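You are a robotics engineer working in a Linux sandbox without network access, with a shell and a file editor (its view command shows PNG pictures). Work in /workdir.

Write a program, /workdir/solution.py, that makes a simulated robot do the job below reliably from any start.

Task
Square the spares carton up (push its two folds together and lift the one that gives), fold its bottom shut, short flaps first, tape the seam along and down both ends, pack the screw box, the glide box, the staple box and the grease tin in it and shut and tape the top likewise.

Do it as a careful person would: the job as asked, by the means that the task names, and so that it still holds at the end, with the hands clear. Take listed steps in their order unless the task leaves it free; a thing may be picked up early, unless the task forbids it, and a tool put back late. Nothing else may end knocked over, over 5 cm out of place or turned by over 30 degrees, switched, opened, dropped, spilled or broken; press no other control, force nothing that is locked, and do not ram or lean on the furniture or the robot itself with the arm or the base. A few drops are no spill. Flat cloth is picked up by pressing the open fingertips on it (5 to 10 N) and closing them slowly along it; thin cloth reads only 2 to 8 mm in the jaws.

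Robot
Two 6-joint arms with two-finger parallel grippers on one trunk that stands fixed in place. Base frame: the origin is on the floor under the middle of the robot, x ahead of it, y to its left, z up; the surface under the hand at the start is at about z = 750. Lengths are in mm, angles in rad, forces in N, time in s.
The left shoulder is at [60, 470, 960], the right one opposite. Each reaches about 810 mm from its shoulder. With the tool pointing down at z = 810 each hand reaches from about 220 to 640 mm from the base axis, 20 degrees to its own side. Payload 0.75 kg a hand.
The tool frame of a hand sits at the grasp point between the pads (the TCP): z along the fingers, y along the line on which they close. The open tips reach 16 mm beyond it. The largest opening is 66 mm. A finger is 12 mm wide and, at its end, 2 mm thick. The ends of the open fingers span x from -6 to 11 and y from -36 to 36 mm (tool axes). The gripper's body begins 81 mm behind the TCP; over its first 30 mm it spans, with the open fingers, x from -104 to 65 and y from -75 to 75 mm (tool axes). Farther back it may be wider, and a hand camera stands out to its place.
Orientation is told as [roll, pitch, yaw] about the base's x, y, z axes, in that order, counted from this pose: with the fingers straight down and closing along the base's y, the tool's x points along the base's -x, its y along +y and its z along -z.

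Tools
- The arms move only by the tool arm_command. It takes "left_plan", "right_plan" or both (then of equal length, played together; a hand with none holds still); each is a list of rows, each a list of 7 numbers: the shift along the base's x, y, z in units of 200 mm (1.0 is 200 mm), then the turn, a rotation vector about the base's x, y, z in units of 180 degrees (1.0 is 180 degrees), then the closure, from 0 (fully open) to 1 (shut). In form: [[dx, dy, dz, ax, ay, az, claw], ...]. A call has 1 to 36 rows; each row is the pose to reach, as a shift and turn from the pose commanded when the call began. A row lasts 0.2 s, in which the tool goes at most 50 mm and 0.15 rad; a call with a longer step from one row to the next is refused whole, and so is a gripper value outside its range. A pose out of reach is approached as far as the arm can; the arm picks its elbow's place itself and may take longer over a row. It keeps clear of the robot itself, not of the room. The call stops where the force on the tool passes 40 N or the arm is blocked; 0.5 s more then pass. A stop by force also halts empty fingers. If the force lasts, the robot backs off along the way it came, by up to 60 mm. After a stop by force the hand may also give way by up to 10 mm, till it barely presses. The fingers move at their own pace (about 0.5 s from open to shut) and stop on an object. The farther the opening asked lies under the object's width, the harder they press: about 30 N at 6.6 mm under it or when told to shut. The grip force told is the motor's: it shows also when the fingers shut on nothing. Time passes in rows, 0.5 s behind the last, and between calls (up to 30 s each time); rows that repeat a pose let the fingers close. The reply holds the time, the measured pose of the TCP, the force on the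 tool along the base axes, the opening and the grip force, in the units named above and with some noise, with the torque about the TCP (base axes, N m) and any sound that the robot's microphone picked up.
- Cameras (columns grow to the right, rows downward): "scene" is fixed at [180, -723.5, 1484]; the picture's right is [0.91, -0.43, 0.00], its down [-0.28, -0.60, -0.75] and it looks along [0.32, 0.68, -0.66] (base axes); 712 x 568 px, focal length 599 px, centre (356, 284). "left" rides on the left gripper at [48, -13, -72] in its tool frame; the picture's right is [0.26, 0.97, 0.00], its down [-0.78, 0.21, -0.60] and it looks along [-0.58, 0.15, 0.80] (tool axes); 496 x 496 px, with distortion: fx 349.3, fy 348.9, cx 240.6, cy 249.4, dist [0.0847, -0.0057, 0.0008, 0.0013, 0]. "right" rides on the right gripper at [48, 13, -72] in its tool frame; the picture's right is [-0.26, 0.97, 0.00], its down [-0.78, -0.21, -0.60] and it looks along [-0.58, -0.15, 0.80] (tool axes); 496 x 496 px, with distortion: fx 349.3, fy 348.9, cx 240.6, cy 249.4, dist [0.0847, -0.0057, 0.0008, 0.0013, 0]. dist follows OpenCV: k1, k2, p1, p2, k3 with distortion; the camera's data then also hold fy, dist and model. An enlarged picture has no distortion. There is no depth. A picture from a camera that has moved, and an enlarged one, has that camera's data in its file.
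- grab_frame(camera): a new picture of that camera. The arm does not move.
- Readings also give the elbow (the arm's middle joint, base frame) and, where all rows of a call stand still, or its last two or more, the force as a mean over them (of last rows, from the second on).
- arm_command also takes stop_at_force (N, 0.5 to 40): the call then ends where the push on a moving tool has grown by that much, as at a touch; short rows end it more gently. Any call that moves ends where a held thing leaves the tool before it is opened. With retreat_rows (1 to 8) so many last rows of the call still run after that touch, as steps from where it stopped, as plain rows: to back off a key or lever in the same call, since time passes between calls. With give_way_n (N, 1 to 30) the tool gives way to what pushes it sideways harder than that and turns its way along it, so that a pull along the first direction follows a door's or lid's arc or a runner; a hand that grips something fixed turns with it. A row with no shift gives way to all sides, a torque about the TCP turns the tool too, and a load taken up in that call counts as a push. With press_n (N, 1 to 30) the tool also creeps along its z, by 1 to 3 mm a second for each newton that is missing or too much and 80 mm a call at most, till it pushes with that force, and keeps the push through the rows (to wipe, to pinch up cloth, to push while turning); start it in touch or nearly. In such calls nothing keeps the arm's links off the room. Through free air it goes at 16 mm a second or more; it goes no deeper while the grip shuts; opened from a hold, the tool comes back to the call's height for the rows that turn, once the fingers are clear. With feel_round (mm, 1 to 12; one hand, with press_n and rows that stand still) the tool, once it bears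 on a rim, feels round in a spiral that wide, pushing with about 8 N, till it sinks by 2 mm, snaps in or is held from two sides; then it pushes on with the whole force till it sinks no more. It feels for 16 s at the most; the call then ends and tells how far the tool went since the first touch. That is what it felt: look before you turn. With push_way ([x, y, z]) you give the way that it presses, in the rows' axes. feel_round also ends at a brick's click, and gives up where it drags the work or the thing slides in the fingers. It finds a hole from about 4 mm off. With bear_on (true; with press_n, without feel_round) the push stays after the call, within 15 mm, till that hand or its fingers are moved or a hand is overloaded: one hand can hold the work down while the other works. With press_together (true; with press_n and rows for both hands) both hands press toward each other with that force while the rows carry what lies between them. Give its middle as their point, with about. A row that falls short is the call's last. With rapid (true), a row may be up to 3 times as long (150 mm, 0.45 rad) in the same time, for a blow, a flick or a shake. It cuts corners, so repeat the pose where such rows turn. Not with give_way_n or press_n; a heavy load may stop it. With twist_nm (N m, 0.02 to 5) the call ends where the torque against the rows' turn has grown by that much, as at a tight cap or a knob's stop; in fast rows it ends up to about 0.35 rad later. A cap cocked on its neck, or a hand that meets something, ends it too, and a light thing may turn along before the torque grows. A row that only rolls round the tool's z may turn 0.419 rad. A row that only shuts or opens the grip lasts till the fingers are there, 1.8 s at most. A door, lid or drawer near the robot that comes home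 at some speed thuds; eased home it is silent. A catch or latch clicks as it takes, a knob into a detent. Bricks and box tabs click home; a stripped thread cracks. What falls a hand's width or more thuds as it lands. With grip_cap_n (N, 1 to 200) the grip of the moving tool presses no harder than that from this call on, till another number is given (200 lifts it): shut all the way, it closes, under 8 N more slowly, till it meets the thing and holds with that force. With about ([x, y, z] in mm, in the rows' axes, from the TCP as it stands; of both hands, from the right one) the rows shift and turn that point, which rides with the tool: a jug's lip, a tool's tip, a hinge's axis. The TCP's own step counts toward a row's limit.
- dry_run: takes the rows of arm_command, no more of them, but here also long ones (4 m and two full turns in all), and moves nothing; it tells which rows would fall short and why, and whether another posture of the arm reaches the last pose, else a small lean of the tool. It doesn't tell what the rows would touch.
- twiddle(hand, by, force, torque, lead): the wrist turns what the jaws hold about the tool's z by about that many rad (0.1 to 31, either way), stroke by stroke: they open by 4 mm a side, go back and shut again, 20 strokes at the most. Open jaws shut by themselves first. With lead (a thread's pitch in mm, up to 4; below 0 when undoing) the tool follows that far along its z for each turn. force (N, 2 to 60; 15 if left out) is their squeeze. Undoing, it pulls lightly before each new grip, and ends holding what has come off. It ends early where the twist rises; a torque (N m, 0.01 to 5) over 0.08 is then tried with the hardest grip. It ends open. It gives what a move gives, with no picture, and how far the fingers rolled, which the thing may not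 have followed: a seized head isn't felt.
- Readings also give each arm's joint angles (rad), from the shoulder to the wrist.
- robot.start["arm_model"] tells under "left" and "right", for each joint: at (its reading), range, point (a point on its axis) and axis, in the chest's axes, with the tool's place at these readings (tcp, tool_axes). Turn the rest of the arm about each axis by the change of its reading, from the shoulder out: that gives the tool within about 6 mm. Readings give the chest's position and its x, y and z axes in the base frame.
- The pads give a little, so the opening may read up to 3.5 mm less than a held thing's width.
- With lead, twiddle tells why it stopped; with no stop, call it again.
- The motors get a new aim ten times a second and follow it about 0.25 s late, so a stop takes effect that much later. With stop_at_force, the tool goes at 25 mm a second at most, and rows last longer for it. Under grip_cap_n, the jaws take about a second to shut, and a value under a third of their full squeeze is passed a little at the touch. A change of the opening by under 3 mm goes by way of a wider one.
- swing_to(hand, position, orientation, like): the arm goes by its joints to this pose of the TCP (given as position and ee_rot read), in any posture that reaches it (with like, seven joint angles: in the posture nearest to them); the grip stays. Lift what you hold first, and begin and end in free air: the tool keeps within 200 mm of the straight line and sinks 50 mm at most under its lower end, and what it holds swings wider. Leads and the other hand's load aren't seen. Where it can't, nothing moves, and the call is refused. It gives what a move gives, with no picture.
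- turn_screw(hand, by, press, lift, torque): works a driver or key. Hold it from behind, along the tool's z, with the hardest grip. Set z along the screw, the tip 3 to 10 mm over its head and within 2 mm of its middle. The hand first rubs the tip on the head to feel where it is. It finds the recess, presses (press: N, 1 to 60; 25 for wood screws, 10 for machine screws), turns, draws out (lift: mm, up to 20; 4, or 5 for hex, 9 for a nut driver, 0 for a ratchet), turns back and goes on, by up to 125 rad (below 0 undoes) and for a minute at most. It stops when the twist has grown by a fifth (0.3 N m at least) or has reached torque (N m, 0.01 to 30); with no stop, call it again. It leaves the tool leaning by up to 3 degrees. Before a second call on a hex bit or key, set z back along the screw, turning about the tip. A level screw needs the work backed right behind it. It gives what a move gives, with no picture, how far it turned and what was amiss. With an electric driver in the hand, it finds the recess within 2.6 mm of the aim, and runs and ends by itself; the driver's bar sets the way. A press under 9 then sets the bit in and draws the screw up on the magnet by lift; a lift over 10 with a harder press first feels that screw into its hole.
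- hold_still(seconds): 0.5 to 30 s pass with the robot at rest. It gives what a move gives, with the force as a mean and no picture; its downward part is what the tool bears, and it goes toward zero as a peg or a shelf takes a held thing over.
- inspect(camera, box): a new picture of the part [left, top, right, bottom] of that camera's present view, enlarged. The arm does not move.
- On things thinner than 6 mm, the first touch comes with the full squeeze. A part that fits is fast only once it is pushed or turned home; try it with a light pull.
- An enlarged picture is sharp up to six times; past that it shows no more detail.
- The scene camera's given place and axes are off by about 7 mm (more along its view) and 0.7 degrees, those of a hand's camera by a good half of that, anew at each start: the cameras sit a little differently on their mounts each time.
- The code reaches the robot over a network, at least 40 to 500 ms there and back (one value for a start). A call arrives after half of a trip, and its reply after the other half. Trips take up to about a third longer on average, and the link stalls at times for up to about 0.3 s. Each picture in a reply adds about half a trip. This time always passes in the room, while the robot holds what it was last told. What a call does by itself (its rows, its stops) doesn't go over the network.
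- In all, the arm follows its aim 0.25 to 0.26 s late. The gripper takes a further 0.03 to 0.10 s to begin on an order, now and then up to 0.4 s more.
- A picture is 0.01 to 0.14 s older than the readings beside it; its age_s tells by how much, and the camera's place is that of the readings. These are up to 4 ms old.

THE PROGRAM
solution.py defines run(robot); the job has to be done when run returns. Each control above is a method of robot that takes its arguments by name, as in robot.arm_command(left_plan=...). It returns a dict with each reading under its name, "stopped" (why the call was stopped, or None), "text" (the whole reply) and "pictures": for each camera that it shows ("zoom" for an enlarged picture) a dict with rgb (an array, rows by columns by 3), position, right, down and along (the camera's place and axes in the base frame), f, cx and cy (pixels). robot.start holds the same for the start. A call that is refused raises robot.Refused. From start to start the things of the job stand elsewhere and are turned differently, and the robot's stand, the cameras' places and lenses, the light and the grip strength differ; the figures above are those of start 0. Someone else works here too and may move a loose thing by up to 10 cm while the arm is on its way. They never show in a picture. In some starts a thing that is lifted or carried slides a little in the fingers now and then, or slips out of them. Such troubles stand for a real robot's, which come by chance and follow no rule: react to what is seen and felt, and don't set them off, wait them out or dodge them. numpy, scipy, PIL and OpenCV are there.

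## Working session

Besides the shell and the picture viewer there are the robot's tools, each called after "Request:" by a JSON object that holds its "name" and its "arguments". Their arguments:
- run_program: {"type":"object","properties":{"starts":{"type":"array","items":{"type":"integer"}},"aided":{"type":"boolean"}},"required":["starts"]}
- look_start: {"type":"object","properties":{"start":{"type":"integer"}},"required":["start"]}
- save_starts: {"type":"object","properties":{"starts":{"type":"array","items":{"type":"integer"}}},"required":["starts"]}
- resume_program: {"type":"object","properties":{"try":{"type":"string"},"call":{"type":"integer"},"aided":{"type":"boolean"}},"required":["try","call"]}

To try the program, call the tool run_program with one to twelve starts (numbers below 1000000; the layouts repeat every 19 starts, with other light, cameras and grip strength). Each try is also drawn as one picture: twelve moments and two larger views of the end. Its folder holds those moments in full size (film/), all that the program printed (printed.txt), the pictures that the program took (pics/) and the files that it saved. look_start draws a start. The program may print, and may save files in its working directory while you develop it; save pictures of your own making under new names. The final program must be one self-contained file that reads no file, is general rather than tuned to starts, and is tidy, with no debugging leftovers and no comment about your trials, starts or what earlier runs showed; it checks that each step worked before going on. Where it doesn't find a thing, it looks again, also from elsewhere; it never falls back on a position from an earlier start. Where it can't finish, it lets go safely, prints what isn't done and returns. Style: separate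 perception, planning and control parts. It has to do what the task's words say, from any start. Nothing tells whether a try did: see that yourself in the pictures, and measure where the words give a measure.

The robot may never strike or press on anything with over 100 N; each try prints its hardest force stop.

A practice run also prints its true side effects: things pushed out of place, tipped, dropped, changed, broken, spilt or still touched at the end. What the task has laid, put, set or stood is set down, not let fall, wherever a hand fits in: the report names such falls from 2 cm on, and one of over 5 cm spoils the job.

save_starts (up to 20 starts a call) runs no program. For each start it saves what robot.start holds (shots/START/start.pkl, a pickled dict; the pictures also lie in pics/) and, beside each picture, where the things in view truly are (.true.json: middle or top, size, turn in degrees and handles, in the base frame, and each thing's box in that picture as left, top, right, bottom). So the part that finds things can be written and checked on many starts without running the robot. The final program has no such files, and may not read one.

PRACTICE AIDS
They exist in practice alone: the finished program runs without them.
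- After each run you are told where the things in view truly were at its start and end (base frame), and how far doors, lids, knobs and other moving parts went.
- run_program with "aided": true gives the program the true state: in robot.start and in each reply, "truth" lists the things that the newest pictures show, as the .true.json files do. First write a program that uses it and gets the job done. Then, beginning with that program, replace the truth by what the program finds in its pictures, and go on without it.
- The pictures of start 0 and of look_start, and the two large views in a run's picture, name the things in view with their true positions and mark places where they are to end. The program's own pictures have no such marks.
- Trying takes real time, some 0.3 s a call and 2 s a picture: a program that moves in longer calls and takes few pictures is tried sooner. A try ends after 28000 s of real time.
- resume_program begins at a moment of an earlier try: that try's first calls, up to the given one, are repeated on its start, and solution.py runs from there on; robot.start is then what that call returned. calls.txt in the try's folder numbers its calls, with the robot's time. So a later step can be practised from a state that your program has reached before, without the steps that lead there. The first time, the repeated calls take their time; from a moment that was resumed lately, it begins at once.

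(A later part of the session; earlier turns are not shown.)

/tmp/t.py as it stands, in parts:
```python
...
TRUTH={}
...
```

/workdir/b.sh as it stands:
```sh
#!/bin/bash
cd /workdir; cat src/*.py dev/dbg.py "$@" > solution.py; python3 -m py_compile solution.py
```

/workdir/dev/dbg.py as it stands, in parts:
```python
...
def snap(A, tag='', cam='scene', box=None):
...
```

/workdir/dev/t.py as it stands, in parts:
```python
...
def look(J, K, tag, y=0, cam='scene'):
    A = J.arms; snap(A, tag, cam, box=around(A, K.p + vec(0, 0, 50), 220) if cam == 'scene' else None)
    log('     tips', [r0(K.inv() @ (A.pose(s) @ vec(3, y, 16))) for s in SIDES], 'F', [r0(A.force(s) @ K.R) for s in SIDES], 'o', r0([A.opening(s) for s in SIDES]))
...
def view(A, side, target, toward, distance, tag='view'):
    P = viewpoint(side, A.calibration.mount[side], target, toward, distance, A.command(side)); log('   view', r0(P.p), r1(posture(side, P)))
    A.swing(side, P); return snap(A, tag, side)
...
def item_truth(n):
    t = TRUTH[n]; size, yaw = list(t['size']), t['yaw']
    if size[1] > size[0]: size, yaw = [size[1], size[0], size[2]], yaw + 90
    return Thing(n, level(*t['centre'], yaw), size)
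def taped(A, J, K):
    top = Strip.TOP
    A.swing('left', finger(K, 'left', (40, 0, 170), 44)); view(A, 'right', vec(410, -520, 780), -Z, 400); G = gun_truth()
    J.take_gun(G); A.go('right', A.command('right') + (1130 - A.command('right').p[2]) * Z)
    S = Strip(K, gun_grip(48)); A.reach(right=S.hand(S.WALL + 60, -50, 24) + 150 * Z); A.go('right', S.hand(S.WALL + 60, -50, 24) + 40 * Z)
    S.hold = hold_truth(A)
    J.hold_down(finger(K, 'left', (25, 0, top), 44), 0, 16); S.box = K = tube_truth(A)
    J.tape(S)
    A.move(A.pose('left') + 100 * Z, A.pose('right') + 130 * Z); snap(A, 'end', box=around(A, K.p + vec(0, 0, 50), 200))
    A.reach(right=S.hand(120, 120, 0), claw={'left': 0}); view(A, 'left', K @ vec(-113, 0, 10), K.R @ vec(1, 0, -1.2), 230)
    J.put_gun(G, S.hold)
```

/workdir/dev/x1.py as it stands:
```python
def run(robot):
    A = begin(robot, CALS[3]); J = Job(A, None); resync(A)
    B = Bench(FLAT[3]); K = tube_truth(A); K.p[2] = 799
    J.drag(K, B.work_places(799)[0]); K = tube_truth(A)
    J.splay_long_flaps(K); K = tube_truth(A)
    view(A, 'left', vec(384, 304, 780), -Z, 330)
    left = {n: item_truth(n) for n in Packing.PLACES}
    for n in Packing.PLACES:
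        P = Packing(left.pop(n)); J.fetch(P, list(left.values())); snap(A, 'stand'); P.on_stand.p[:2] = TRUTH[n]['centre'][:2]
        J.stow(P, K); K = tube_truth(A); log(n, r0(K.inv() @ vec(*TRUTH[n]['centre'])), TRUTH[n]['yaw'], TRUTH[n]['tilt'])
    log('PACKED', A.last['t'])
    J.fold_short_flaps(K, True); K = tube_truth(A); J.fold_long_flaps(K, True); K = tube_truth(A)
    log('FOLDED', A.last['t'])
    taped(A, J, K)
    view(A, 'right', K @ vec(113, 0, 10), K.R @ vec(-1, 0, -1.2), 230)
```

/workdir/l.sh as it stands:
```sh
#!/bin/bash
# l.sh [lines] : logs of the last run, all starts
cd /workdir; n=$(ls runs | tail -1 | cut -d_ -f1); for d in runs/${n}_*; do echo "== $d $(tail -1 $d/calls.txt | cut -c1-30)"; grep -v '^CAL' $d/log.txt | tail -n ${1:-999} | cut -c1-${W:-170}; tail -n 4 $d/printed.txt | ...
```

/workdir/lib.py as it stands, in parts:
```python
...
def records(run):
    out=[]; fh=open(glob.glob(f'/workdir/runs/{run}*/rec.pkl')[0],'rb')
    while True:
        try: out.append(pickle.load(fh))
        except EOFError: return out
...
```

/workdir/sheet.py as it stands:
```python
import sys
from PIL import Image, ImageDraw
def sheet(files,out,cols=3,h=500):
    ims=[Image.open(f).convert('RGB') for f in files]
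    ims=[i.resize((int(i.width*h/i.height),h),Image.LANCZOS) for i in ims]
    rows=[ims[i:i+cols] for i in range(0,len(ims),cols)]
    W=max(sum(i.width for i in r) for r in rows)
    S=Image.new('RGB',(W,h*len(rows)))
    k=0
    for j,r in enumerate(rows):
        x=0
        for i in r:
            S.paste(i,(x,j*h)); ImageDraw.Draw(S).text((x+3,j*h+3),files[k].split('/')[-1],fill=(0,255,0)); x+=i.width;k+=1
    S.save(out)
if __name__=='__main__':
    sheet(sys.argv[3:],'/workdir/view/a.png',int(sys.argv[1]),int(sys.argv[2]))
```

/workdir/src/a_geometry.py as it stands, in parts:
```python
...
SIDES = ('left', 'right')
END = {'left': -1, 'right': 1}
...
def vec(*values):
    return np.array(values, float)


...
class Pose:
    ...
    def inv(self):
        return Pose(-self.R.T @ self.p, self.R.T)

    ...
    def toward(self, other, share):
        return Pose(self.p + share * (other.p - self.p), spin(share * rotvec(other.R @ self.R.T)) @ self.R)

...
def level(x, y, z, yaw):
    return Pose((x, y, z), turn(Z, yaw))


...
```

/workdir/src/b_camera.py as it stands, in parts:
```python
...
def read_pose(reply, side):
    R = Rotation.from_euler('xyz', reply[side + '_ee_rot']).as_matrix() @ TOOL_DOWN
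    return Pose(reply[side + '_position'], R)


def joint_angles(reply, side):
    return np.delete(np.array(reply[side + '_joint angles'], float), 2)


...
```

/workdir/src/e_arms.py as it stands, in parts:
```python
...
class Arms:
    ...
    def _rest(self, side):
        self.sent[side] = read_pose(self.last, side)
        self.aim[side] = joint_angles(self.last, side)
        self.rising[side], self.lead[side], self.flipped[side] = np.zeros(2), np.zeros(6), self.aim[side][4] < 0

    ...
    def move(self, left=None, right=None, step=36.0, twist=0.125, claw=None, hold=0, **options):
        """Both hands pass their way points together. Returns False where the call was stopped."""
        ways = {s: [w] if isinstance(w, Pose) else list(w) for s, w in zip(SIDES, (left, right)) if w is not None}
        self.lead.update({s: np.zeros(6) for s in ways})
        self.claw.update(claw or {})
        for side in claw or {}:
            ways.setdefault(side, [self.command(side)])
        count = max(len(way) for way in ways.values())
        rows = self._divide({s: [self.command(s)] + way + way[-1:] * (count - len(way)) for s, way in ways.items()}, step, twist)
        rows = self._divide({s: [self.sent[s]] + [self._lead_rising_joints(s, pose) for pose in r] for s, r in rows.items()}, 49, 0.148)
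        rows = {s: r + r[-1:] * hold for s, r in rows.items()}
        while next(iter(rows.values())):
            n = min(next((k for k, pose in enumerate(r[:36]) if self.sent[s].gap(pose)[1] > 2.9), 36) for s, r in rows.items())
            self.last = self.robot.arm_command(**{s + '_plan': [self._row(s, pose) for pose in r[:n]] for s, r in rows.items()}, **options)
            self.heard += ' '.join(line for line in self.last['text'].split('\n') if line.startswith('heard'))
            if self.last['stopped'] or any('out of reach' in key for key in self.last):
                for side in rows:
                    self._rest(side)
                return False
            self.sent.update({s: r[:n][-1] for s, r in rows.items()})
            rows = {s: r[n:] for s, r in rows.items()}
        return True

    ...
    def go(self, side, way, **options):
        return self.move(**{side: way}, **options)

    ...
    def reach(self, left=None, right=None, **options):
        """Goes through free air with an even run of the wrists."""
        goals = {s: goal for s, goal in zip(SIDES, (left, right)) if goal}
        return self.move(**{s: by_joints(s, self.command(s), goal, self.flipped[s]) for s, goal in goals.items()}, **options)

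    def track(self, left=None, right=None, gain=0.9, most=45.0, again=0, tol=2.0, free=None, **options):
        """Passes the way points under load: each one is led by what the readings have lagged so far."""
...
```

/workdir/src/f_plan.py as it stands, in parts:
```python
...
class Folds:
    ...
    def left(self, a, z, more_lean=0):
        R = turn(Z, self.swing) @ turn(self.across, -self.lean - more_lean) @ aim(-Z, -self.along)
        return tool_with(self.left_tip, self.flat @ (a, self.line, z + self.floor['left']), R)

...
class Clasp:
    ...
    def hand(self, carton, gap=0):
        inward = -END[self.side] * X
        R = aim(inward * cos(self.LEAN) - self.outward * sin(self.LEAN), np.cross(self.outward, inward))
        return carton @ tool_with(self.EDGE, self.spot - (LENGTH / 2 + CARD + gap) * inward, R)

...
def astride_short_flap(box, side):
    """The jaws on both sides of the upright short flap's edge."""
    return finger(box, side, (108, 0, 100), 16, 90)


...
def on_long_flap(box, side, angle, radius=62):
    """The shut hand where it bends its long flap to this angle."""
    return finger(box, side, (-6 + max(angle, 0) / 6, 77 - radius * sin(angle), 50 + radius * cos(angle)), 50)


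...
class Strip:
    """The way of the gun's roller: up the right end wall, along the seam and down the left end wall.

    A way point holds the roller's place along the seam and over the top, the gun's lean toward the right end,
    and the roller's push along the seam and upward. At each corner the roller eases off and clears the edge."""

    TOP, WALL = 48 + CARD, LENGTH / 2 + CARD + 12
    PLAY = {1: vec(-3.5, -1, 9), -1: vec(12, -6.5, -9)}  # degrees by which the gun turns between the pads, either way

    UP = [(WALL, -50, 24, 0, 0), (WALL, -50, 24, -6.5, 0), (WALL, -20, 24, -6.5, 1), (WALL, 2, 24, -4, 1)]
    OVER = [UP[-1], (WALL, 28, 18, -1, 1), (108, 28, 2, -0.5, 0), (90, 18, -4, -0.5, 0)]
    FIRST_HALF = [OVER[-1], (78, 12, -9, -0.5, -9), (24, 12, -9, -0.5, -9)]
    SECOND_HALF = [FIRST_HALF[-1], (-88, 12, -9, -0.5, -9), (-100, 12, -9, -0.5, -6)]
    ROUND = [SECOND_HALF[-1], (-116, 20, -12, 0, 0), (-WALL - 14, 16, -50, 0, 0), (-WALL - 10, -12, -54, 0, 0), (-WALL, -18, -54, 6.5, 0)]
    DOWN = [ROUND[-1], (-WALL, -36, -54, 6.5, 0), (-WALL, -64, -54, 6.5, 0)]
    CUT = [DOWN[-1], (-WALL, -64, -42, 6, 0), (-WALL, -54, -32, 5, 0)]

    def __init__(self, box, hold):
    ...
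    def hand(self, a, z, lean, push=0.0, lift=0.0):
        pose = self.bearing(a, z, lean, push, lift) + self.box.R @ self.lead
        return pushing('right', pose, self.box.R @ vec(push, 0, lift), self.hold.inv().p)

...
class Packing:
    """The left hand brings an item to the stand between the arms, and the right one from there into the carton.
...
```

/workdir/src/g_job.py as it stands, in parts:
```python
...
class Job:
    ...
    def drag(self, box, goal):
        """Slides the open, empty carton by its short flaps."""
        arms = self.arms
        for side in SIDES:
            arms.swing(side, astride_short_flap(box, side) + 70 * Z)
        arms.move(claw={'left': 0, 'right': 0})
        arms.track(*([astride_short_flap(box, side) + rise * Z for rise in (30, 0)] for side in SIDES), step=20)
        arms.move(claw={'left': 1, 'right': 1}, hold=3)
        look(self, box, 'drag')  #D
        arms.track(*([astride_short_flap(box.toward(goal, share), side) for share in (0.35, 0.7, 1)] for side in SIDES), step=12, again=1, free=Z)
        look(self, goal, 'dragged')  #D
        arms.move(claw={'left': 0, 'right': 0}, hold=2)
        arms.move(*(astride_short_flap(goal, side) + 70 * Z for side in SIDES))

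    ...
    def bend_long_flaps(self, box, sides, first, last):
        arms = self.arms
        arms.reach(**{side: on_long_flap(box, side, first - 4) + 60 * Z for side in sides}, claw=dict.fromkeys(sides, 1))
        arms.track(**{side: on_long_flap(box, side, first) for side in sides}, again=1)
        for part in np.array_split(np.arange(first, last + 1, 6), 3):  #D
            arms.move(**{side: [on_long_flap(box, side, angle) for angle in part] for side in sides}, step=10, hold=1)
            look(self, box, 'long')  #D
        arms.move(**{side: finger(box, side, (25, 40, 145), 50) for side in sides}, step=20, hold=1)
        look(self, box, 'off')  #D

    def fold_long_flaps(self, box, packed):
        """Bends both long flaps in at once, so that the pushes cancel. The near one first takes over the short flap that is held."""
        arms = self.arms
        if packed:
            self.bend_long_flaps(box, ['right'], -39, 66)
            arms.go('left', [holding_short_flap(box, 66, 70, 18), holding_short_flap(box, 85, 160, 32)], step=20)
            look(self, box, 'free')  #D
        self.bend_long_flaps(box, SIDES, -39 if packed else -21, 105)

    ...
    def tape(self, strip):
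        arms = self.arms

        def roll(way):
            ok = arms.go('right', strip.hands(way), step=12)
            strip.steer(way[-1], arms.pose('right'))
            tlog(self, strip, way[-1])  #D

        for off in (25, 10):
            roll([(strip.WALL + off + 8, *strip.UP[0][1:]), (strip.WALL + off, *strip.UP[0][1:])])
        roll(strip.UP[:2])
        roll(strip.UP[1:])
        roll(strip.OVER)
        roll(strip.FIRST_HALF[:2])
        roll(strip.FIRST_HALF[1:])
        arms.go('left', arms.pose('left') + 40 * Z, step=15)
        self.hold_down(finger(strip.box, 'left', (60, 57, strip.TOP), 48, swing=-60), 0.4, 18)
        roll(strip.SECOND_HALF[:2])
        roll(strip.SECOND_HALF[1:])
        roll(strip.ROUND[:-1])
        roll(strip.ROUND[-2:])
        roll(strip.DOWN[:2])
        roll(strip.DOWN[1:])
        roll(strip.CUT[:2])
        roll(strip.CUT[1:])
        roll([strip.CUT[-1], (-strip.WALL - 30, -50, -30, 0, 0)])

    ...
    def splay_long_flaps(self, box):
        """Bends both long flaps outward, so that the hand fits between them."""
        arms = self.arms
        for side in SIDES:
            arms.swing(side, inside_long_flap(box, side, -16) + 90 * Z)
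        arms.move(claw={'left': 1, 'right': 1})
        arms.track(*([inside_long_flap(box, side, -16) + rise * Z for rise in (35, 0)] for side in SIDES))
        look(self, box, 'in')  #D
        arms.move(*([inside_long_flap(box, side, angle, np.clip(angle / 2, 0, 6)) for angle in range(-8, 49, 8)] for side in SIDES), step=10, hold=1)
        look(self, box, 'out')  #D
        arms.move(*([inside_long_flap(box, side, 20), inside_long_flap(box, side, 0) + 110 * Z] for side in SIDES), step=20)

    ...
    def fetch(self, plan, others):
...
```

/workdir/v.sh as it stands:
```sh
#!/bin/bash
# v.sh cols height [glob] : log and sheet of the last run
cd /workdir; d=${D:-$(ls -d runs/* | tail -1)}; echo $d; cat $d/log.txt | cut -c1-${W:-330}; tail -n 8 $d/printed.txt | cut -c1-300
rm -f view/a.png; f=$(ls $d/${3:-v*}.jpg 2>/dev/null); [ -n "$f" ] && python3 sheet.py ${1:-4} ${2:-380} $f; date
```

```bash
cd /workdir && W=170 ./v.sh 4 300 'v0[2-7]*' | grep -v "^take\|^set\|stand" | sed 's/bbf=90 //; s/fbf=90 //; s/lbf=90 //; s/rbf=90 //' | head -90
```

```text
runs/068_start3
  snap 1 look lw=89 | ton 401,-115,800 y-71 t90 | gun 408,-536,779 y0 t0
   tube 329,-142,800 yaw -71
  snap 2 drag lw=89 rtf=-5 | ton 408,-103,800 y-65 t90
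     tips ['-110,4,97', '114,1,100'] F ['0,0,7', '3,0,6'] o 8,5
  snap 3 dragged ltf=-7 lw=89 | ton 387,-93,800 y-41 t90
     tips ['-112,-10,96', '118,0,101'] F ['11,-4,1', '12,-14,3'] o 7,8
  snap 4 look lw=89 | ton 376,-76,800 y-42 t90
   tube 326,-134,800 yaw -42
  snap 5 in lw=89 | ton 376,-76,800 y-42 t90
     tips ['-29,56,105', '-29,-56,104'] F ['3,-2,4', '0,2,3'] o 0,0
  snap 6 out btf=-49 ftf=-51 lw=89 | ton 377,-85,800 y-44 t90
     tips ['-32,116,86', '-29,-118,89'] F ['2,-6,8', '2,13,2'] o 0,0
  snap 7 look btf=-23 ftf=-24 lw=89 | ton 378,-85,800 y-45 t90
   tube 324,-140,800 yaw -45
   view 384,306,1022 [0.7, 0.3, 1.5, -0.5, 1.8, -1.1]
  snap 8 view btf=-23 ftf=-24 lw=89 | ton 378,-85,800 y-45 t90
  snap 10 stowed btf=-23 ftf=-24 lw=89 | ton 378,-85,800 y-45 t90
     tips ['-349,209,199', '-70,0,-6'] F ['4,-1,0', '0,-2,3'] o 66,66
  snap 11 look btf=-23 ftf=-24 lw=89 | ton 378,-85,800 y-45 t90
   tube 324,-140,800 yaw -45
glide box -67,-1,-15 -135.0 0
      ! stopped stopped in row 5 (left hand): the held thing left the tool; the commanded pose is now the 
  snap 13 stowed btf=-23 ftf=-24 lw=89 | ton 378,-85,800 y-45 t90
     tips ['-347,211,184', '14,0,-28'] F ['2,0,-1', '0,1,4'] o 66,66
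  snap 14 look btf=-23 ftf=-24 lw=89 | ton 378,-85,800 y-45 t90
   tube 324,-140,800 yaw -45
screw box -294,427,-29 -162.0 0
  snap 16 stowed btf=-23 ftf=-24 lw=89 | ton 378,-85,800 y-45 t90
     tips ['-348,211,180', '-67,-1,22'] F ['4,-1,-1', '0,2,3'] o 66,66
  snap 17 look btf=-23 ftf=-24 lw=89 | ton 378,-85,800 y-45 t90
   tube 324,-140,800 yaw -45
staple box -64,-3,26 -135.0 0
  snap 19 stowed btf=-23 ftf=-24 lw=89 | ton 378,-85,800 y-45 t90
     tips ['-346,212,190', '8,-2,14'] F ['4,-1,-1', '0,2,3'] o 66,66
  snap 20 look btf=-23 ftf=-24 lw=89 | ton 378,-85,800 y-45 t90
   tube 324,-140,800 yaw -45
grease tin 9,-4,-26 -180.0 0
PACKED 669.3
  snap 21 short ftf=-24 ltf=83 lw=89 rtf=129 | ton 378,-85,800 y-45 t90
     tips ['-63,17,49', '60,17,8'] F ['3,-3,6', '1,2,5'] o 66,66
  snap 22 pinch ftf=-24 ltf=92 lw=89 rtf=162 | ton 377,-86,800 y-45 t90
     tips ['-97,17,32', '102,15,-3'] F ['8,-4,13', '-4,-7,0'] o 66,19
  snap 23 up btf=-23 ftf=-24 ltf=92 lw=89 rtf=89 | ton 377,-86,800 y-45 t90
     tips ['-97,17,32', '114,16,130'] F ['6,-4,14', '0,1,-7'] o 66,66
  snap 24 look btf=-23 ftf=-24 ltf=92 lw=89 rtf=89 | ton 377,-86,800 y-45 t90 | gun 408,-536,779 y0 t0
   tube 323,-141,800 yaw -45
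      ! stopped stopped in row 1 (right hand): the force on the tool passed its limit at 40 N (the reading
  snap 25 long ftf=-24 ltf=91 lw=89 rtf=89 | ton 377,-86,800 y-45 t90 | gun 408,-536,779 y0 t0
     tips ['-96,19,33', '-6,-85,112'] F ['-5,4,0', '-3,-10,2'] o 66,0
  snap 26 long btf=28 ftf=-24 ltf=91 rtf=89 | ton 378,-84,800 y-44 t90 | gun 408,-536,779 y0 t0
     tips ['-95,19,34', '-3,-48,107'] F ['-5,3,1', '-4,-11,3'] o 66,0
  snap 27 long btf=62 ftf=-24 ltf=91 rtf=89 | ton 378,-84,800 y-44 t90 | gun 408,-536,779 y0 t0
     tips ['-95,20,34', '0,-22,82'] F ['-5,3,1', '-4,-11,7'] o 66,0
  snap 28 off btf=30 ftf=-24 ltf=90 rtf=89 | ton 378,-84,800 y-44 t90 | gun 408,-536,779 y0 t0
     tips ['-95,20,34', '25,-37,145'] F ['-4,4,2', '0,2,-6'] o 66,0
  snap 29 free btf=29 ftf=-24 ltf=83 lw=89 rtf=89 | ton 378,-84,800 y-44 t90 | gun 408,-536,779 y0 t0
     tips ['-102,11,163', '25,-37,145'] F ['12,-8,1', '1,2,-6'] o 66,0
  snap 30 long btf=28 ftf=-21 ltf=83 rtf=89 | ton 378,-84,800 y-44 t90 | gun 408,-536,779 y0 t0
     tips ['16,64,131', '-2,-66,112'] F ['-12,6,1', '-3,-8,1'] o 0,0
  snap 31 long btf=54 ftf=-21 ltf=87 rtf=89 | ton 379,-84,800 y-44 t90 | gun 408,-536,779 y0 t0
     tips ['7,20,105', '1,-25,89'] F ['-11,7,2', '-2,-10,6'] o 0,0
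  snap 32 long btf=90 ftf=-21 ltf=90 rtf=90 | ton 379,-84,800 y-44 t90 | gun 408,-536,779 y0 t0
     tips ['-3,15,51', '8,-7,54'] F ['1,-2,4', '2,4,24'] o 0,0
  snap 33 off btf=46 ftf=-21 ltf=86 lw=89 rtf=89 | ton 379,-84,800 y-44 t90 | gun 408,-536,779 y0 t0
     tips ['-15,33,168', '24,-37,147'] F ['1,-1,-6', '0,2,-6'] o 0,0
  snap 34 look btf=46 ftf=-21 ltf=86 lw=89 rtf=89 | ton 379,-84,800 y-44 t90 | gun 408,-536,779 y0 t0
   tube 326,-140,800 yaw -44
FOLDED 730.9
   view 412,-522,1092 [0.0, -0.4, 2.0, -0.4, 1.0, -2.7]
  snap 35 view btf=46 ftf=-21 ltf=86 lw=89 rtf=89 | ton 379,-84,800 y-44 t90 | gun 408,-536,779 y0 t0
grip t=749 | r p=349,-553,773 e=-1,1,-2 a=0.4 F=1,0,3 o=22.1
firm t=755 | r p=425,-554,956 e=-1,0,-2 a=0.6 F=2,-1,-11 o=21.6
  snap 36 gun btf=46 ftf=-21 ltf=86 lw=89 rtf=89 | ton 379,-84,800 y-44 t90 | gun 519,-352,938 y132 t91
H [-202.5, 32.0, -16.0] [-0.8, -1.5, 0.6]
  snap 37 look btf=90 ftf=-21 ltf=90 lw=89 rtf=90 | ton 379,-84,800 y-44 t90 | gun 518,-352,936 y133 t91
   tube 326,-140,800 yaw -44
  snap 38 tape btf=90 ftf=-21 ltf=90 lw=89 rtf=90 | ton 379,-84,800 y-44 t90 | gun 507,-327,918 y141 t88
     want 150,-50,24,0,0 lead -6,1,-4 read 152,1,-40 TRUE 154,-15,-40 lean 25 yaw 0.3 tilt 1.9 F 9,4,4 M [-0.0, -0.3, -0.1] slip -1,-4,1 left -27,-4,-2 6,-5,14
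  snap 39 tape btf=90 ftf=-21 ltf=90 lw=89 rtf=90 | ton 379,-84,800 y-44 t90 | gun 487,-309,902 y146 t86
     want 136,-50,24,0,0 lead -3,5,4 read 123,-5,-56 TRUE 127,-21,-56 lean 25 yaw 1.3 tilt 4.1 F 10,9,-7 M [-0.3, -0.2, -0.0] slip 0,-5,1 left -28,-3,-2 5,-3,15
      ~ 782.2 heard: rip
  snap 40 tape btf=90 ftf=-21 ltf=90 lw=89 rtf=90 | ton 379,-84,800 y-44 t90 | gun 489,-299,910 y144 t88
     want 126,-50,24,-6,0 lead -3,3,6 read 100,8,-34 TRUE 126,-12,-52 lean 23 yaw 3.0 tilt 2.2 F 0,-6,-4 M [-0.0, 0.3, 1.6] slip -4,-5,9 left -28,-3,-2 5,-3,16
  snap 41 tape btf=90 ftf=-21 ltf=90 lw=89 rtf=90 | ton 379,-84,800 y-44 t90 | gun 483,-294,967 y147 t88
     want 126,2,24,-4,1 lead -3,0,0 read 89,10,28 TRUE 115,-19,9 lean 25 yaw 6.3 tilt 2.2 F 3,2,-10 M [0.1, 0.3, 0.3] slip -8,-7,9 left -27,-3,-1 4,-4,14
  snap 42 tape btf=90 ftf=-21 ltf=90 lw=89 rtf=90 | ton 379,-83,800 y-44 t90 | gun 416,-229,1006 y2 t93
     want 90,18,-4,0,0 lead 2,0,-1 read 78,1,20 TRUE 83,3,11 lean -3 yaw 2.7 tilt -3.0 F 3,8,4 M [-0.0, -0.4, -0.3] slip -3,1,1 left -27,-3,-1 6,-3,15
  snap 43 tape btf=90 ftf=-21 ltf=90 lw=89 rtf=90 | ton 379,-83,800 y-44 t90 | gun 403,-219,1009 y-21 t94
     want 78,12,-9,0,-9 lead 0,0,-1 read 76,1,19 TRUE 80,6,11 lean -8 yaw -0.9 tilt -3.9 F 2,6,15 M [-0.0, -0.4, -0.1] slip 1,1,0 left -27,-3,-1 5,-3,13
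```

View /workdir/view/a.png

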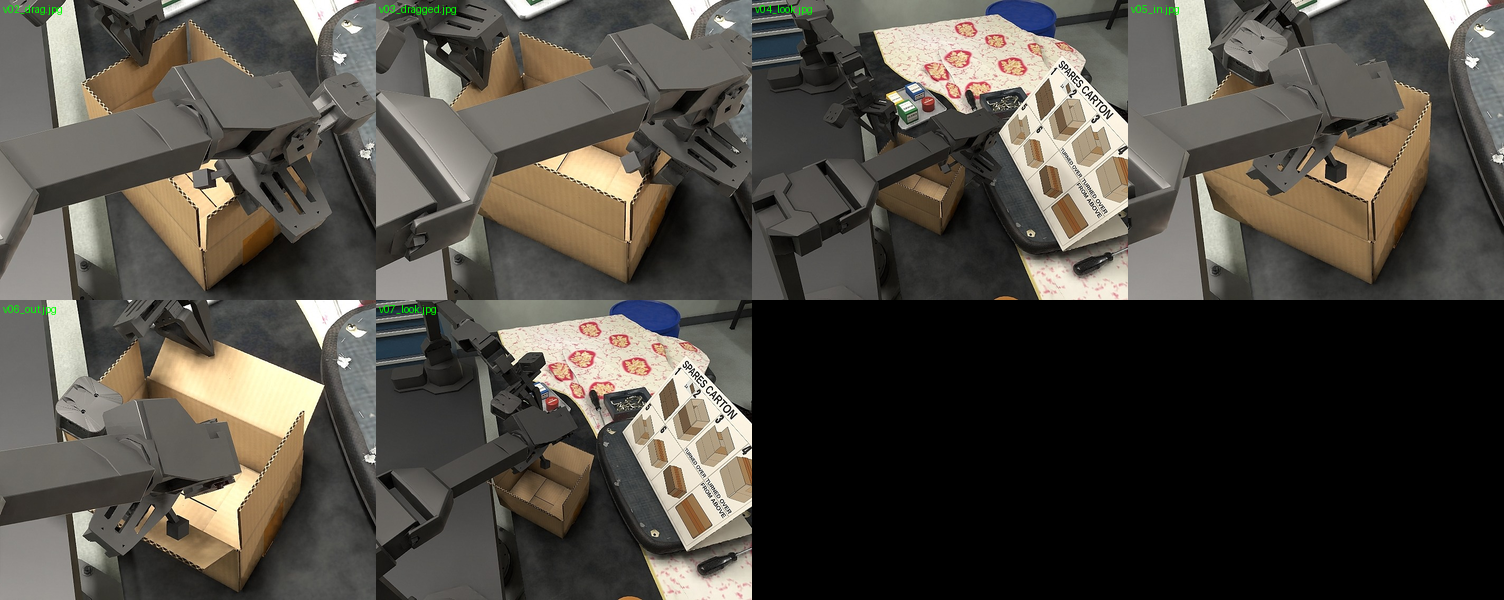

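```bash
cd /workdir && cat > /tmp/q.py <<'E'
exec(open('lib.py').read())
R=records('068'); K=level(323,-141,799,-45)
for i,(name,k,r,sent,err) in enumerate(R):
    if r.get('stopped'):
        print(i,name,r['stopped'])
        for j in (i-2,i-1,i,i+1,i+2):
            r=R[j][2]
            if 'left_position' in r: print('   ',R[j][0],{a:len(b) for a,b in R[j][1].items() if 'plan' in a},r['t'],[(K.inv()@read_pose(r,s).p).round() for s in SIDES],[np.round(r[s+'_ft_force']) for s in SIDES],[r[s+'_opening'] for s in SIDES],joint_angles(r,'right'))
E
python3 /tmp/q.py; W=170 ./l.sh | tail -42 | grep -v snap
```

```text
68 arm_command stopped in row 5 (left hand): the held thing left the tool; the commanded pose is now the measured one
    arm_command {'left_plan': 3} 500.2 [array([-288.,  422.,  -12.]), array([-51.,  -1., 224.])] [array([ 1., -1.,  4.]), array([ 3.,  2., -3.])] [66.1, 66.2] [ 0.9   0.21  1.44  0.26  1.47 -1.56]
    arm_command {'left_plan': 3} 501.7 [array([-288.,  422.,  -12.]), array([-51.,  -0., 224.])] [array([ 4., -2.,  9.]), array([ 3.,  3., -3.])] [50.0, 66.2] [ 0.9   0.21  1.44  0.26  1.47 -1.56]
    arm_command {'left_plan': 5} 504.1 [array([-289.,  424.,   79.]), array([-51.,  -0., 225.])] [array([ 1., -0., -1.]), array([-0., -1., -1.])] [0.0, 66.2] [ 0.9   0.21  1.44  0.26  1.47 -1.56]
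    arm_command {'left_plan': 3} 505.5 [array([-287.,  426.,  166.]), array([-51.,  -1., 225.])] [array([ 2.,  0., -6.]), array([-0., -1., -2.])] [0.0, 66.2] [ 0.9   0.21  1.44  0.26  1.47 -1.56]
    arm_command {'left_plan': 24} 511.1 [array([-232.,  -49.,  162.]), array([-51.,  -1., 225.])] [array([-1., 13., -3.]), array([ 0., -0., -1.])] [0.0, 66.2] [ 0.9   0.21  1.44  0.26  1.47 -1.56]
176 arm_command stopped in row 1 (right hand): the force on the tool passed its limit at 40 N (the readings are from after the stop); the commanded pose is now the measured one
    arm_command {'right_plan': 24} 695.7 [array([-98.,   0.,  52.]), array([   8., -122.,  170.])] [array([ 2., -5., 13.]), array([ 8.,  4., -2.])] [66.0, 0.0] [ 0.42  0.02  2.12  0.8   1.46 -2.29]
    arm_command {'right_plan': 2} 696.9 [array([-98.,   1.,  52.]), array([   6., -120.,  123.])] [array([ 2., -6., 13.]), array([-3., -8., 24.])] [66.0, 0.0] [ 0.42  0.13  2.18  0.84  1.35 -2.44]
    arm_command {'right_plan': 1} 698.2 [array([-98.,   1.,  53.]), array([   5., -118.,  124.])] [array([-2.,  7., -1.]), array([1., 0., 0.])] [66.0, 0.0] [ 0.42  0.13  2.18  0.85  1.35 -2.46]
    arm_command {'right_plan': 7} 700.4 [array([-98.,   1.,  53.]), array([  6., -88., 128.])] [array([-1.,  6.,  0.]), array([-9., -4.,  2.])] [66.0, 0.0] [ 0.46  0.19  2.06  0.83  1.36 -2.36]
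     want 90,18,-4,0,0 lead 2,0,-1 read 78,1,20 TRUE 83,3,11 lean -3 yaw 2.7 tilt -3.0 F 3,8,4 M [-0.0, -0.4, -0.3] slip -3,1,1 left -27,-3,-1 6,-3,15
     want 78,12,-9,0,-9 lead 0,0,-1 read 76,1,19 TRUE 80,6,11 lean -8 yaw -0.9 tilt -3.9 F 2,6,15 M [-0.0, -0.4, -0.1] slip 1,1,0 left -27,-3,-1 5,-3,13
     want 24,12,-9,0,-9 lead -5,-3,-1 read 27,5,17 TRUE 36,-6,10 lean -11 yaw 2.4 tilt 0.9 F 3,-2,8 M [-0.1, 0.0, 0.3] slip -2,-3,2 left -27,-3,-1 5,-3,14
     want -88,12,-9,0,-9 lead -3,-3,-1 read -95,1,17 TRUE -86,-11,10 lean -10 yaw 2.7 tilt 2.0 F 4,-3,8 M [-0.2, 0.2, -0.0] slip -3,-3,2 left -61,61,-3 2,-1,17
     want -100,12,-9,0,-6 lead 0,-3,-1 read -108,1,17 TRUE -97,-11,10 lean -10 yaw 2.8 tilt 2.0 F 4,-4,5 M [-0.2, 0.1, -0.1] slip -3,-4,2 left -61,61,-3 2,-1,17
     want -136,-12,-54,0,0 lead 6,3,11 read -136,-3,-20 TRUE -127,-10,-25 lean -56 yaw 2.7 tilt 4.0 F 2,-2,-2 M [-0.2, 0.1, -0.8] slip -1,-3,0 left -61,60,-3 0,-1,17
     want -126,-18,-54,6,0 lead 6,6,14 read -111,13,1 TRUE -127,-11,-30 lean -50 yaw -2.9 tilt 0.1 F -18,6,-7 M [0.2, 0.1, -1.6] slip 10,-9,-9 left -61,60,-3 1,-1,15
     want -126,-36,-54,6,0 lead 6,7,13 read -108,16,-11 TRUE -128,-11,-46 lean -49 yaw -4.2 tilt 0.0 F -9,0,0 M [0.2, -0.1, -1.5] slip 12,-10,-11 left -61,60,-4 0,-1,16
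      ~ 824.7 heard: rip
     want -126,-64,-54,6,0 lead 6,8,13 read -108,18,-40 TRUE -126,-12,-74 lean -50 yaw -4.5 tilt -0.0 F -9,-1,0 M [0.3, -0.2, -1.4] slip 13,-10,-10 left -61,60,-4 0,-1,17
     want -126,-64,-42,6,0 lead 6,7,7 read -93,20,-37 TRUE -119,-13,-68 lean -40 yaw -5.9 tilt 1.1 F -17,7,-7 M [0.4, -0.2, -0.4] slip 14,-11,-11 left -62,58,-4 1,-2,16
     want -126,-54,-32,5,0 lead 6,5,5 read -93,20,-37 TRUE -127,-13,-64 lean -29 yaw -6.0 tilt 2.0 F -17,8,-5 M [0.5, -0.2, -0.5] slip 14,-12,-12 left -63,56,-4 1,-2,15
     want -156,-50,-30,0,0 lead 5,4,6 read -148,5,-50 TRUE -161,-3,-67 lean -25 yaw -3.5 tilt 0.1 F 10,-7,-5 M [-0.1, 0.4, -0.3] slip 5,-4,-6 left -63,56,-4 0,-1,17
   view 177,0,918 [1.2, 0.3, 1.8, 0.5, 0.8, 0.5]
put t=853 | r p=407,-557,910 e=-4,-2,1 a=1.2 F=-8,1,12 o=22.1
    gun 569,-605,776 3,41,-4 hold -213,37,-8
put t=854 | r p=396,-554,894 e=-10,0,0 a=2.1 F=-17,4,19 o=22.2
    gun 569,-605,778 -1,36,-4 hold -210,36,-8
put t=860 | r p=349,-556,766 e=2,-1,3 a=0.3 F=0,0,14 o=22.0
    gun 552,-597,779 0,0,-1 hold -204,36,-13
   view 476,-280,918 [0.2, 0.3, 1.9, 0.8, 0.9, 2.4]
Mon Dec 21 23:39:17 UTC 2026
```

```bash
cd /workdir && python3 - <<'E'
p='src/e_arms.py'; s=open(p).read()
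s=s.replace('''                for side in rows:
                    self._rest(side)''','''                for side in SIDES if self.last['stopped'] else rows:
                    self._rest(side)''')
open(p,'w').write(s)
p='src/f_plan.py'; s=open(p).read()
s=s.replace("(108, 0, 100), 16, 90)","(109, 0, 104), 12, 90)")
s=s.replace('''    UP = [(WALL, -50, 24, 0, 0), (WALL, -50, 24, -6.5, 0), (WALL, -20, 24, -6.5, 1), (WALL, 2, 24, -4, 1)]''','''    NEAR = [(WALL + 60, 0, 23, 0, 0), (WALL + 25, -30, 23, 0, 0), (WALL + 10, -43, 23, 0, 0)]
    UP = [(WALL, -45, 23, 0, 0), (WALL, -45, 23, -6.5, 0), (WALL, -20, 23, -6.5, 1), (WALL, 2, 23, -4, 1)]''')
open(p,'w').write(s)
p='src/g_job.py'; s=open(p).read()
s=s.replace('''        for off in (25, 10):
            roll([(strip.WALL + off + 8, *strip.UP[0][1:]), (strip.WALL + off, *strip.UP[0][1:])])
''','''        roll(strip.NEAR[:2])
        roll(strip.NEAR[1:])
''')
s=s.replace('''        arms.move(claw={'left': 1, 'right': 1}, hold=3)
        look(self, box, 'drag')  #D
        arms.track(*([astride_short_flap(box.toward(goal, share), side) for share in (0.35, 0.7, 1)] for side in SIDES), step=12, again=1, free=Z)
''','''        look(self, box, 'astride')  #D
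        arms.move(claw={'left': 1, 'right': 1}, hold=3)
        look(self, box, 'drag')  #D
        arms.move(*([astride_short_flap(box.toward(goal, share), side) for share in (0.35, 0.7, 1)] for side in SIDES), step=12, hold=1)
''')
s=s.replace("for angle in range(-8, 49, 8)]","for angle in range(-8, 41, 8)]")
s=s.replace('''        arms.reach(**{side: on_long_flap(box, side, first - 4) + 60 * Z for side in sides}, claw=dict.fromkeys(sides, 1))
        arms.track(**{side: on_long_flap(box, side, first) for side in sides}, again=1)
''','''        outside = {side: on_long_flap(box, side, first) - END[side] * 18 * box.R[:, 1] for side in sides}
        arms.reach(**{side: outside[side] + 60 * Z for side in sides}, claw=dict.fromkeys(sides, 1))
        arms.track(**outside, again=1)
''')
s=s.replace("-39, 66)","-33, 66)").replace("-39 if packed else -21","-33 if packed else -15")
open(p,'w').write(s)
p='dev/t.py'; s=open(p).read()
s=s.replace("A.reach(right=S.hand(S.WALL + 60, -50, 24) + 150 * Z); A.go('right', S.hand(S.WALL + 60, -50, 24) + 40 * Z)","A.reach(right=S.hand(*S.NEAR[0]) + 100 * Z); A.go('right', S.hand(*S.NEAR[0]))")
open(p,'w').write(s)
p='dev/x1.py'; s=open(p).read()
s=s.replace("P = Packing(left.pop(n)); J.fetch(P, list(left.values())); snap(A, 'stand');","""left.pop(n)
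        while True:
            P = Packing(item_truth(n)); J.fetch(P, list(left.values())); snap(A, 'stand')
            if TRUTH[n]['centre'][0] < 200: break
            view(A, 'left', vec(384, 304, 780), -Z, 330)
       """)
open(p,'w').write(s)
E
./b.sh dev/t.py dev/x1.py && echo built
```

```text
built
```

Request:
{"name": "resume_program", "arguments": {"try": "065_start3", "call": 212, "aided": true}}

```text
start 3: the program ran to its end; ended at 840 s after 272 calls; force stops 0; side effects: none; picture: runs/069_start3/film.png
truly, at the start (base frame, mm): spares carton middle [350.0, -94.0, 752.0], turned -89.0 degrees; screw box middle [411.0, 369.0, 771.0], turned -161.0 degrees; spares carton inside top [308.0, -95.0, 828.0], turned -89.0 degrees; glide box middle [358.0, 240.0, 781.0], turned -161.0 degrees; staple box middle [324.0, 336.0, 768.0], turned -161.0 degrees; grease tin middle [445.0, 270.0, 774.0], turned -161.0 degrees; spares carton left bottom flap middle [267.0, -61.0, 758.0], turned to 0.0 degrees (shut 90.0, open 0.0); spares carton left wall middle [349.0, -59.0, 758.0], turned to 2.0 degrees (shut 90.0, open 0.0); spares carton front bottom flap middle [264.0, -96.0, 752.0], turned to 0.0 degrees (shut 90.0, open 0.0); picking tray middle [384.0, 304.0, 757.0], turned -161.0 degrees; spares carton left top flap middle [431.0, -57.0, 758.0], turned to 0.0 degrees (shut 90.0, open 0.0); spares carton front top flap middle [436.0, -92.0, 752.0], turned to 0.0 degrees (shut 90.0, open 0.0); spares carton back bottom flap middle [268.0, -246.0, 761.0], turned to 0.0 degrees (shut 90.0, open 0.0); spares carton back wall middle [354.0, -244.0, 761.0], turned to 178.0 degrees (shut 90.0, open 0.0); spares carton right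 bottom flap middle [272.0, -281.0, 754.0], turned to -0.0 degrees (shut 90.0, open 0.0); spares carton right wall middle [355.0, -279.0, 754.0], turned to 2.0 degrees (shut 90.0, open 0.0)
truly, at the end (base frame, mm): spares carton middle [393.0, -115.0, 800.0], turned -54.0 degrees; spares carton left wall middle [265.0, -72.0, 800.0], turned to 88.8 degrees (shut 90.0, open 0.0); spares carton left top flap middle [289.0, -103.0, 844.0], turned to 90.0 degrees (shut 90.0, open 0.0); spares carton right wall middle [398.0, -252.0, 800.0], turned to 88.8 degrees (shut 90.0, open 0.0); spares carton right top flap middle [375.0, -222.0, 844.0], turned to 90.0 degrees (shut 90.0, open 0.0); spares carton right bottom flap middle [375.0, -222.0, 755.0], turned to 89.7 degrees (shut 90.0, open 0.0); spares carton back top flap middle [302.0, -186.0, 848.0], turned to 90.2 degrees (shut 90.0, open 0.0); spares carton front top flap middle [362.0, -138.0, 848.0], turned to 90.3 degrees (shut 90.0, open 0.0); spares carton back wall middle [271.0, -209.0, 800.0], turned to 91.2 degrees (shut 90.0, open 0.0); red tape gun middle [409.0, -541.0, 779.0], turned 0.0 degrees; spares carton front bottom flap middle [362.0, -138.0, 752.0], turned to 90.0 degrees (shut 90.0, open 0.0); spares carton back bottom flap middle [302.0, -186.0, 752.0], turned to 90.0 degrees (shut 90.0, open 0.0); carton leaflet middle [720.0, -210.0, 963.0], turned -90.0 degrees; flat screwdriver middle [768.0, -442.0, 764.0], turned 6.0 degrees; picking tray middle [384.0, 304.0, 757.0], turned -161.0 degrees; chair seat middle [778.0, -168.0, 790.0], turned -90.0 degrees
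truly, parts that move: spares carton left bottom flap turns from 90 (shut) to 0 (open) degrees: 0 at the start, 0 to 89.9 on the way, 89.7 at the end; spares carton left wall turns from 90 (shut) to 0 (open) degrees: 2 at the start, 2 to 89.1 on the way, 88.8 at the end; spares carton front bottom flap turns from 90 (shut) to 0 (open) degrees: 0 at the start, 0 to 90.2 on the way, 90 at the end; spares carton left top flap turns from 90 (shut) to 0 (open) degrees: 0 at the start, -4.5 to 92 on the way, 90 at the end; spares carton front top flap turns from 90 (shut) to 0 (open) degrees: 0 at the start, -43.2 to 90.3 on the way, 90.3 at the end; spares carton back bottom flap turns from 90 (shut) to 0 (open) degrees: 0 at the start, 0 to 90.1 on the way, 90 at the end; spares carton back wall turns from 90 (shut) to 0 (open) degrees: 178 at the start, 90.9 to 178 on the way, 91.2 at the end; spares carton right bottom flap turns from 90 (shut) to 0 (open) degrees: -0 at the start, -0 to 89.9 on the way, 89.7 at the end
```

```bash
cd /workdir && W=170 ./v.sh 4 380 'v5[2-9]*' | grep -v "^take\|^set\|stand\|stowed\| tape \|snap .* long" | sed 's/bbf=90 //; s/fbf=90 //; s/lbf=90 //; s/rbf=90 //' | awk 'NR<16 || NR>38'; ls runs/069*/v[56]* | tail -8
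```

```text
runs/069_start3
  snap 1 look lw=89 | ton 401,-115,800 y-71 t90 | gun 408,-536,779 y0 t0
   tube 329,-142,800 yaw -71
  snap 2 astride lw=89 rtf=9 | ton 394,-105,800 y-70 t90
     tips ['-109,-1,105', '108,-1,105'] F ['2,0,4', '0,1,5'] o 66,66
  snap 3 drag lw=89 | ton 400,-118,800 y-71 t90
     tips ['-111,2,102', '110,-1,103'] F ['-3,0,4', '1,1,7'] o 4,4
  snap 4 dragged ltf=-4 lw=89 | ton 393,-108,800 y-50 t90
     tips ['-108,3,101', '118,1,104'] F ['-19,8,-1', '1,-12,-2'] o 4,4
  snap 5 look lw=89 rtf=6 | ton 393,-108,800 y-50 t90
   tube 334,-158,800 yaw -51
  snap 6 in lw=89 rtf=6 | ton 393,-108,800 y-50 t90
     tips ['-31,57,105', '-30,-55,105'] F ['1,0,4', '0,2,6'] o 0,0
  snap 7 out btf=-40 ftf=-43 lw=89 rtf=6 | ton 392,-116,800 y-53 t90
     tips ['-31,109,91', '-32,-112,94'] F ['1,-6,8', '-1,14,2'] o 0,0
  snap 23 pinch btf=-18 ftf=-20 ltf=92 lw=89 rtf=161 | ton 393,-116,800 y-54 t90
     tips ['-98,17,32', '102,16,-2'] F ['9,-3,12', '-1,1,-2'] o 66,19
  snap 24 up btf=-18 ftf=-20 ltf=92 lw=89 rtf=89 | ton 393,-116,800 y-54 t90
     tips ['-97,17,32', '114,16,131'] F ['8,-2,12', '0,2,-6'] o 66,66
  snap 25 look btf=-18 ftf=-20 ltf=92 lw=89 rtf=89 | ton 393,-116,800 y-54 t90
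   tube 332,-162,800 yaw -54
     tips ['-98,17,32', '-6,-81,111'] F ['7,-2,12', '-2,-11,1'] o 66,0
     tips ['-98,17,32', '-5,-47,100'] F ['6,-2,12', '-4,-13,2'] o 66,0
     tips ['-98,17,32', '2,-23,80'] F ['4,-2,11', '-1,-9,7'] o 66,0
  snap 29 off btf=31 ftf=-20 ltf=92 rtf=89 | ton 393,-116,800 y-54 t90 | gun 408,-536,779 y0 t0
     tips ['-98,17,32', '25,-38,144'] F ['5,-3,11', '0,1,-6'] o 66,0
  snap 30 free btf=30 ftf=-20 ltf=83 lw=89 rtf=89 | ton 393,-116,800 y-54 t90 | gun 408,-536,779 y0 t0
     tips ['-113,17,141', '26,-37,144'] F ['16,-6,-1', '0,1,-5'] o 66,0
     tips ['9,84,113', '-2,-66,110'] F ['-12,5,2', '-2,-8,0'] o 0,0
     tips ['2,47,89', '2,-28,85'] F ['1,2,9', '-1,-11,5'] o 0,0
     tips ['-6,13,51', '6,-8,53'] F ['4,-3,11', '-1,-1,30'] o 0,0
  snap 34 off btf=48 ftf=47 ltf=88 rtf=89 | ton 393,-115,800 y-54 t90 | gun 408,-536,779 y0 t0
     tips ['-25,37,145', '24,-40,144'] F ['1,0,-6', '-1,1,-7'] o 0,0
  snap 35 look btf=48 ftf=47 ltf=88 rtf=89 | ton 393,-115,800 y-54 t90 | gun 408,-536,779 y0 t0
   tube 332,-162,800 yaw -54
FOLDED 703.8
   view 412,-522,1092 [0.0, -0.4, 2.0, -0.4, 1.0, -2.7]
  snap 36 view btf=48 ftf=47 ltf=88 rtf=89 | ton 393,-115,800 y-54 t90 | gun 408,-536,779 y0 t0
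grip t=722 | r p=348,-553,773 e=-2,0,-2 a=0.5 F=1,0,3 o=22.1
firm t=728 | r p=426,-554,956 e=0,-1,-3 a=0.4 F=5,-2,-9 o=21.8
  snap 37 gun btf=48 ftf=47 ltf=88 rtf=89 | ton 393,-115,800 y-54 t90 | gun 483,-402,950 y121 t92
H [-204.2, 31.2, -16.3] [0.9, -2.1, 1.1]
  snap 38 look btf=90 ftf=90 ltf=90 rtf=90 | ton 393,-115,800 y-54 t90 | gun 483,-402,948 y121 t92
   tube 332,-162,800 yaw -54
     want 150,-30,23,0,0 lead 0,6,5 read 143,-7,-32 TRUE 146,-7,-35 lean 24 yaw -0.9 tilt 0.1 F 9,11,-5 M [-0.2, -0.2, -0.0] slip 0,0,1 left -25,0,0 8,-2,15
     want 136,-43,23,0,0 lead -1,8,7 read 129,-2,-41 TRUE 130,0,-42 lean 25 yaw -1.0 tilt -0.1 F 9,10,-6 M [-0.2, -0.2, 0.0] slip 0,0,1 left -25,0,0 7,-3,15
      ~ 755.4 heard: rip
     want 126,-45,23,-6,0 lead -1,6,6 read 98,9,-26 TRUE 126,5,-47 lean 21 yaw 1.9 tilt -2.0 F 7,2,0 M [-0.1, 0.1, 1.4] slip -5,-1,10 left -25,0,0 5,-2,16
      ~ 758.3 heard: rip, rip
     want 126,2,23,-4,1 lead -1,0,-2 read 89,14,30 TRUE 94,18,18 lean 28 yaw -2.6 tilt -3.0 F 4,2,-8 M [0.1, 0.3, 0.2] slip -3,1,4 left -25,0,0 7,-2,15
      ~ 763.0 heard: rip
     want 90,18,-4,0,0 lead 4,3,0 read 78,-4,16 TRUE 85,3,11 lean -3 yaw -1.1 tilt -3.0 F 1,10,2 M [0.0, -0.3, -0.2] slip 0,2,2 left -25,0,-1 7,-3,15
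     want 78,12,-9,0,-9 lead 0,0,0 read 80,4,15 TRUE 86,5,10 lean -9 yaw -1.4 tilt -1.9 F 2,2,14 M [-0.1, 0.1, -0.0] slip 1,0,1 left -25,0,-1 7,-2,13
      ~ 768.0 heard: rip
     want 24,12,-9,0,-9 lead -1,0,0 read 20,1,14 TRUE 26,-3,10 lean -9 yaw -1.3 tilt -0.0 F 3,-5,3 M [-0.2, 0.1, -0.0] slip 1,-2,1 left -25,0,-1 5,-1,15
      ~ 782.2 heard: rip, rip
     want -88,12,-9,0,-9 lead 0,0,0 read -93,0,14 TRUE -87,-1,10 lean -9 yaw -1.2 tilt 0.1 F 7,-5,6 M [-0.2, -0.1, -0.1] slip 1,-1,1 left -62,59,0 2,0,21
      ~ 783.9 heard: rip
     want -100,12,-9,0,-6 lead 1,-1,0 read -105,2,15 TRUE -99,-1,10 lean -9 yaw -1.2 tilt 0.0 F 6,-4,6 M [-0.1, -0.1, -0.0] slip 1,-2,1 left -62,59,0 2,1,20
     want -136,-12,-54,0,0 lead 5,5,11 read -133,-2,-20 TRUE -126,4,-28 lean -55 yaw 4.2 tilt 0.0 F 12,-8,-3 M [-0.1, -0.2, -0.7] slip 2,0,-1 left -62,59,1 2,0,21
      ~ 794.1 heard: rip
     want -126,-18,-54,6,0 lead 5,8,15 read -112,14,0 TRUE -128,1,-32 lean -50 yaw -1.9 tilt -3.0 F -24,9,-6 M [0.3, 0.1, -1.6] slip 12,-6,-9 left -62,59,1 1,0,21
      ~ 796.0 heard: rip
     want -126,-36,-54,6,0 lead 5,9,13 read -110,17,-10 TRUE -127,1,-45 lean -50 yaw -4.0 tilt -3.9 F -9,0,1 M [0.2, -0.1, -1.5] slip 15,-8,-10 left -62,59,1 2,-1,21
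      ~ 798.1 heard: snap, rip
     want -126,-64,-54,6,0 lead 5,10,13 read -109,17,-40 TRUE -126,1,-75 lean -50 yaw -3.7 tilt -3.9 F -10,-1,1 M [0.2, -0.1, -1.5] slip 15,-7,-10 left -62,59,1 2,0,21
      ~ 800.2 heard: snap
     want -126,-64,-42,6,0 lead 5,7,6 read -104,23,-35 TRUE -129,4,-68 lean -39 yaw -3.1 tilt -2.9 F -21,7,-4 M [0.3, 0.2, -0.9] slip 15,-8,-11 left -62,59,1 2,0,20
     want -126,-54,-32,5,0 lead 5,3,0 read -105,23,-31 TRUE -136,5,-58 lean -29 yaw -3.2 tilt -2.9 F -19,7,-1 M [0.3, 0.3, -0.7] slip 15,-8,-11 left -62,59,1 1,0,21
     want -156,-50,-30,0,0 lead 4,3,5 read -147,4,-55 TRUE -162,2,-73 lean -26 yaw -5.4 tilt -1.9 F 11,-7,-5 M [-0.1, 0.3, -0.3] slip 8,-3,-6 left -62,59,0 1,0,20
  snap 55 end btf=90 ftf=90 ltf=90 lw=89 rtf=90 | ton 393,-115,800 y-54 t90 | gun 224,-17,1049 y-57 t91
   view 210,3,918 [1.1, 0.4, 1.6, 0.4, 1.0, 0.2]
  snap 56 view btf=90 ftf=90 ltf=90 lw=89 rtf=90 | ton 393,-115,800 y-54 t90 | gun 430,-302,1099 y73 t92
  snap 57 gun btf=90 ftf=90 ltf=90 lw=89 rtf=90 | ton 393,-115,800 y-54 t90 | gun 469,-543,871 y-1 t42
put t=826 | r p=409,-555,910 e=-1,0,-1 a=0.7 F=-1,-1,5 o=22.0
    gun 573,-595,777 0,42,-1 hold -212,38,-11
  snap 58 gun btf=90 ftf=90 ltf=90 lw=89 rtf=90 | ton 393,-115,800 y-54 t90 | gun 459,-542,862 y-1 t37
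put t=828 | r p=398,-555,896 e=-8,0,-1 a=1.6 F=-14,4,18 o=22.0
    gun 569,-595,776 2,37,-2 hold -210,36,-9
  snap 59 gun btf=90 ftf=90 ltf=90 lw=89 rtf=90 | ton 393,-115,800 y-54 t90 | gun 409,-541,779 y0 t0
put t=834 | r p=347,-555,766 e=2,0,3 a=0.4 F=0,1,17 o=21.8
    gun 550,-592,779 0,0,0 hold -203,36,-13
   view 454,-327,918 [0.1, 0.1, 2.0, 0.7, 0.8, 2.7]
  snap 60 view btf=90 ftf=90 ltf=90 lw=89 rtf=90 | ton 393,-115,800 y-54 t90 | gun 409,-541,779 y0 t0
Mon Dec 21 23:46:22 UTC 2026
runs/069_start3/v53_tape.jpg
runs/069_start3/v54_tape.jpg
runs/069_start3/v55_end.jpg
runs/069_start3/v56_view.jpg
runs/069_start3/v57_gun.jpg
runs/069_start3/v58_gun.jpg
runs/069_start3/v59_gun.jpg
runs/069_start3/v60_view.jpg
```

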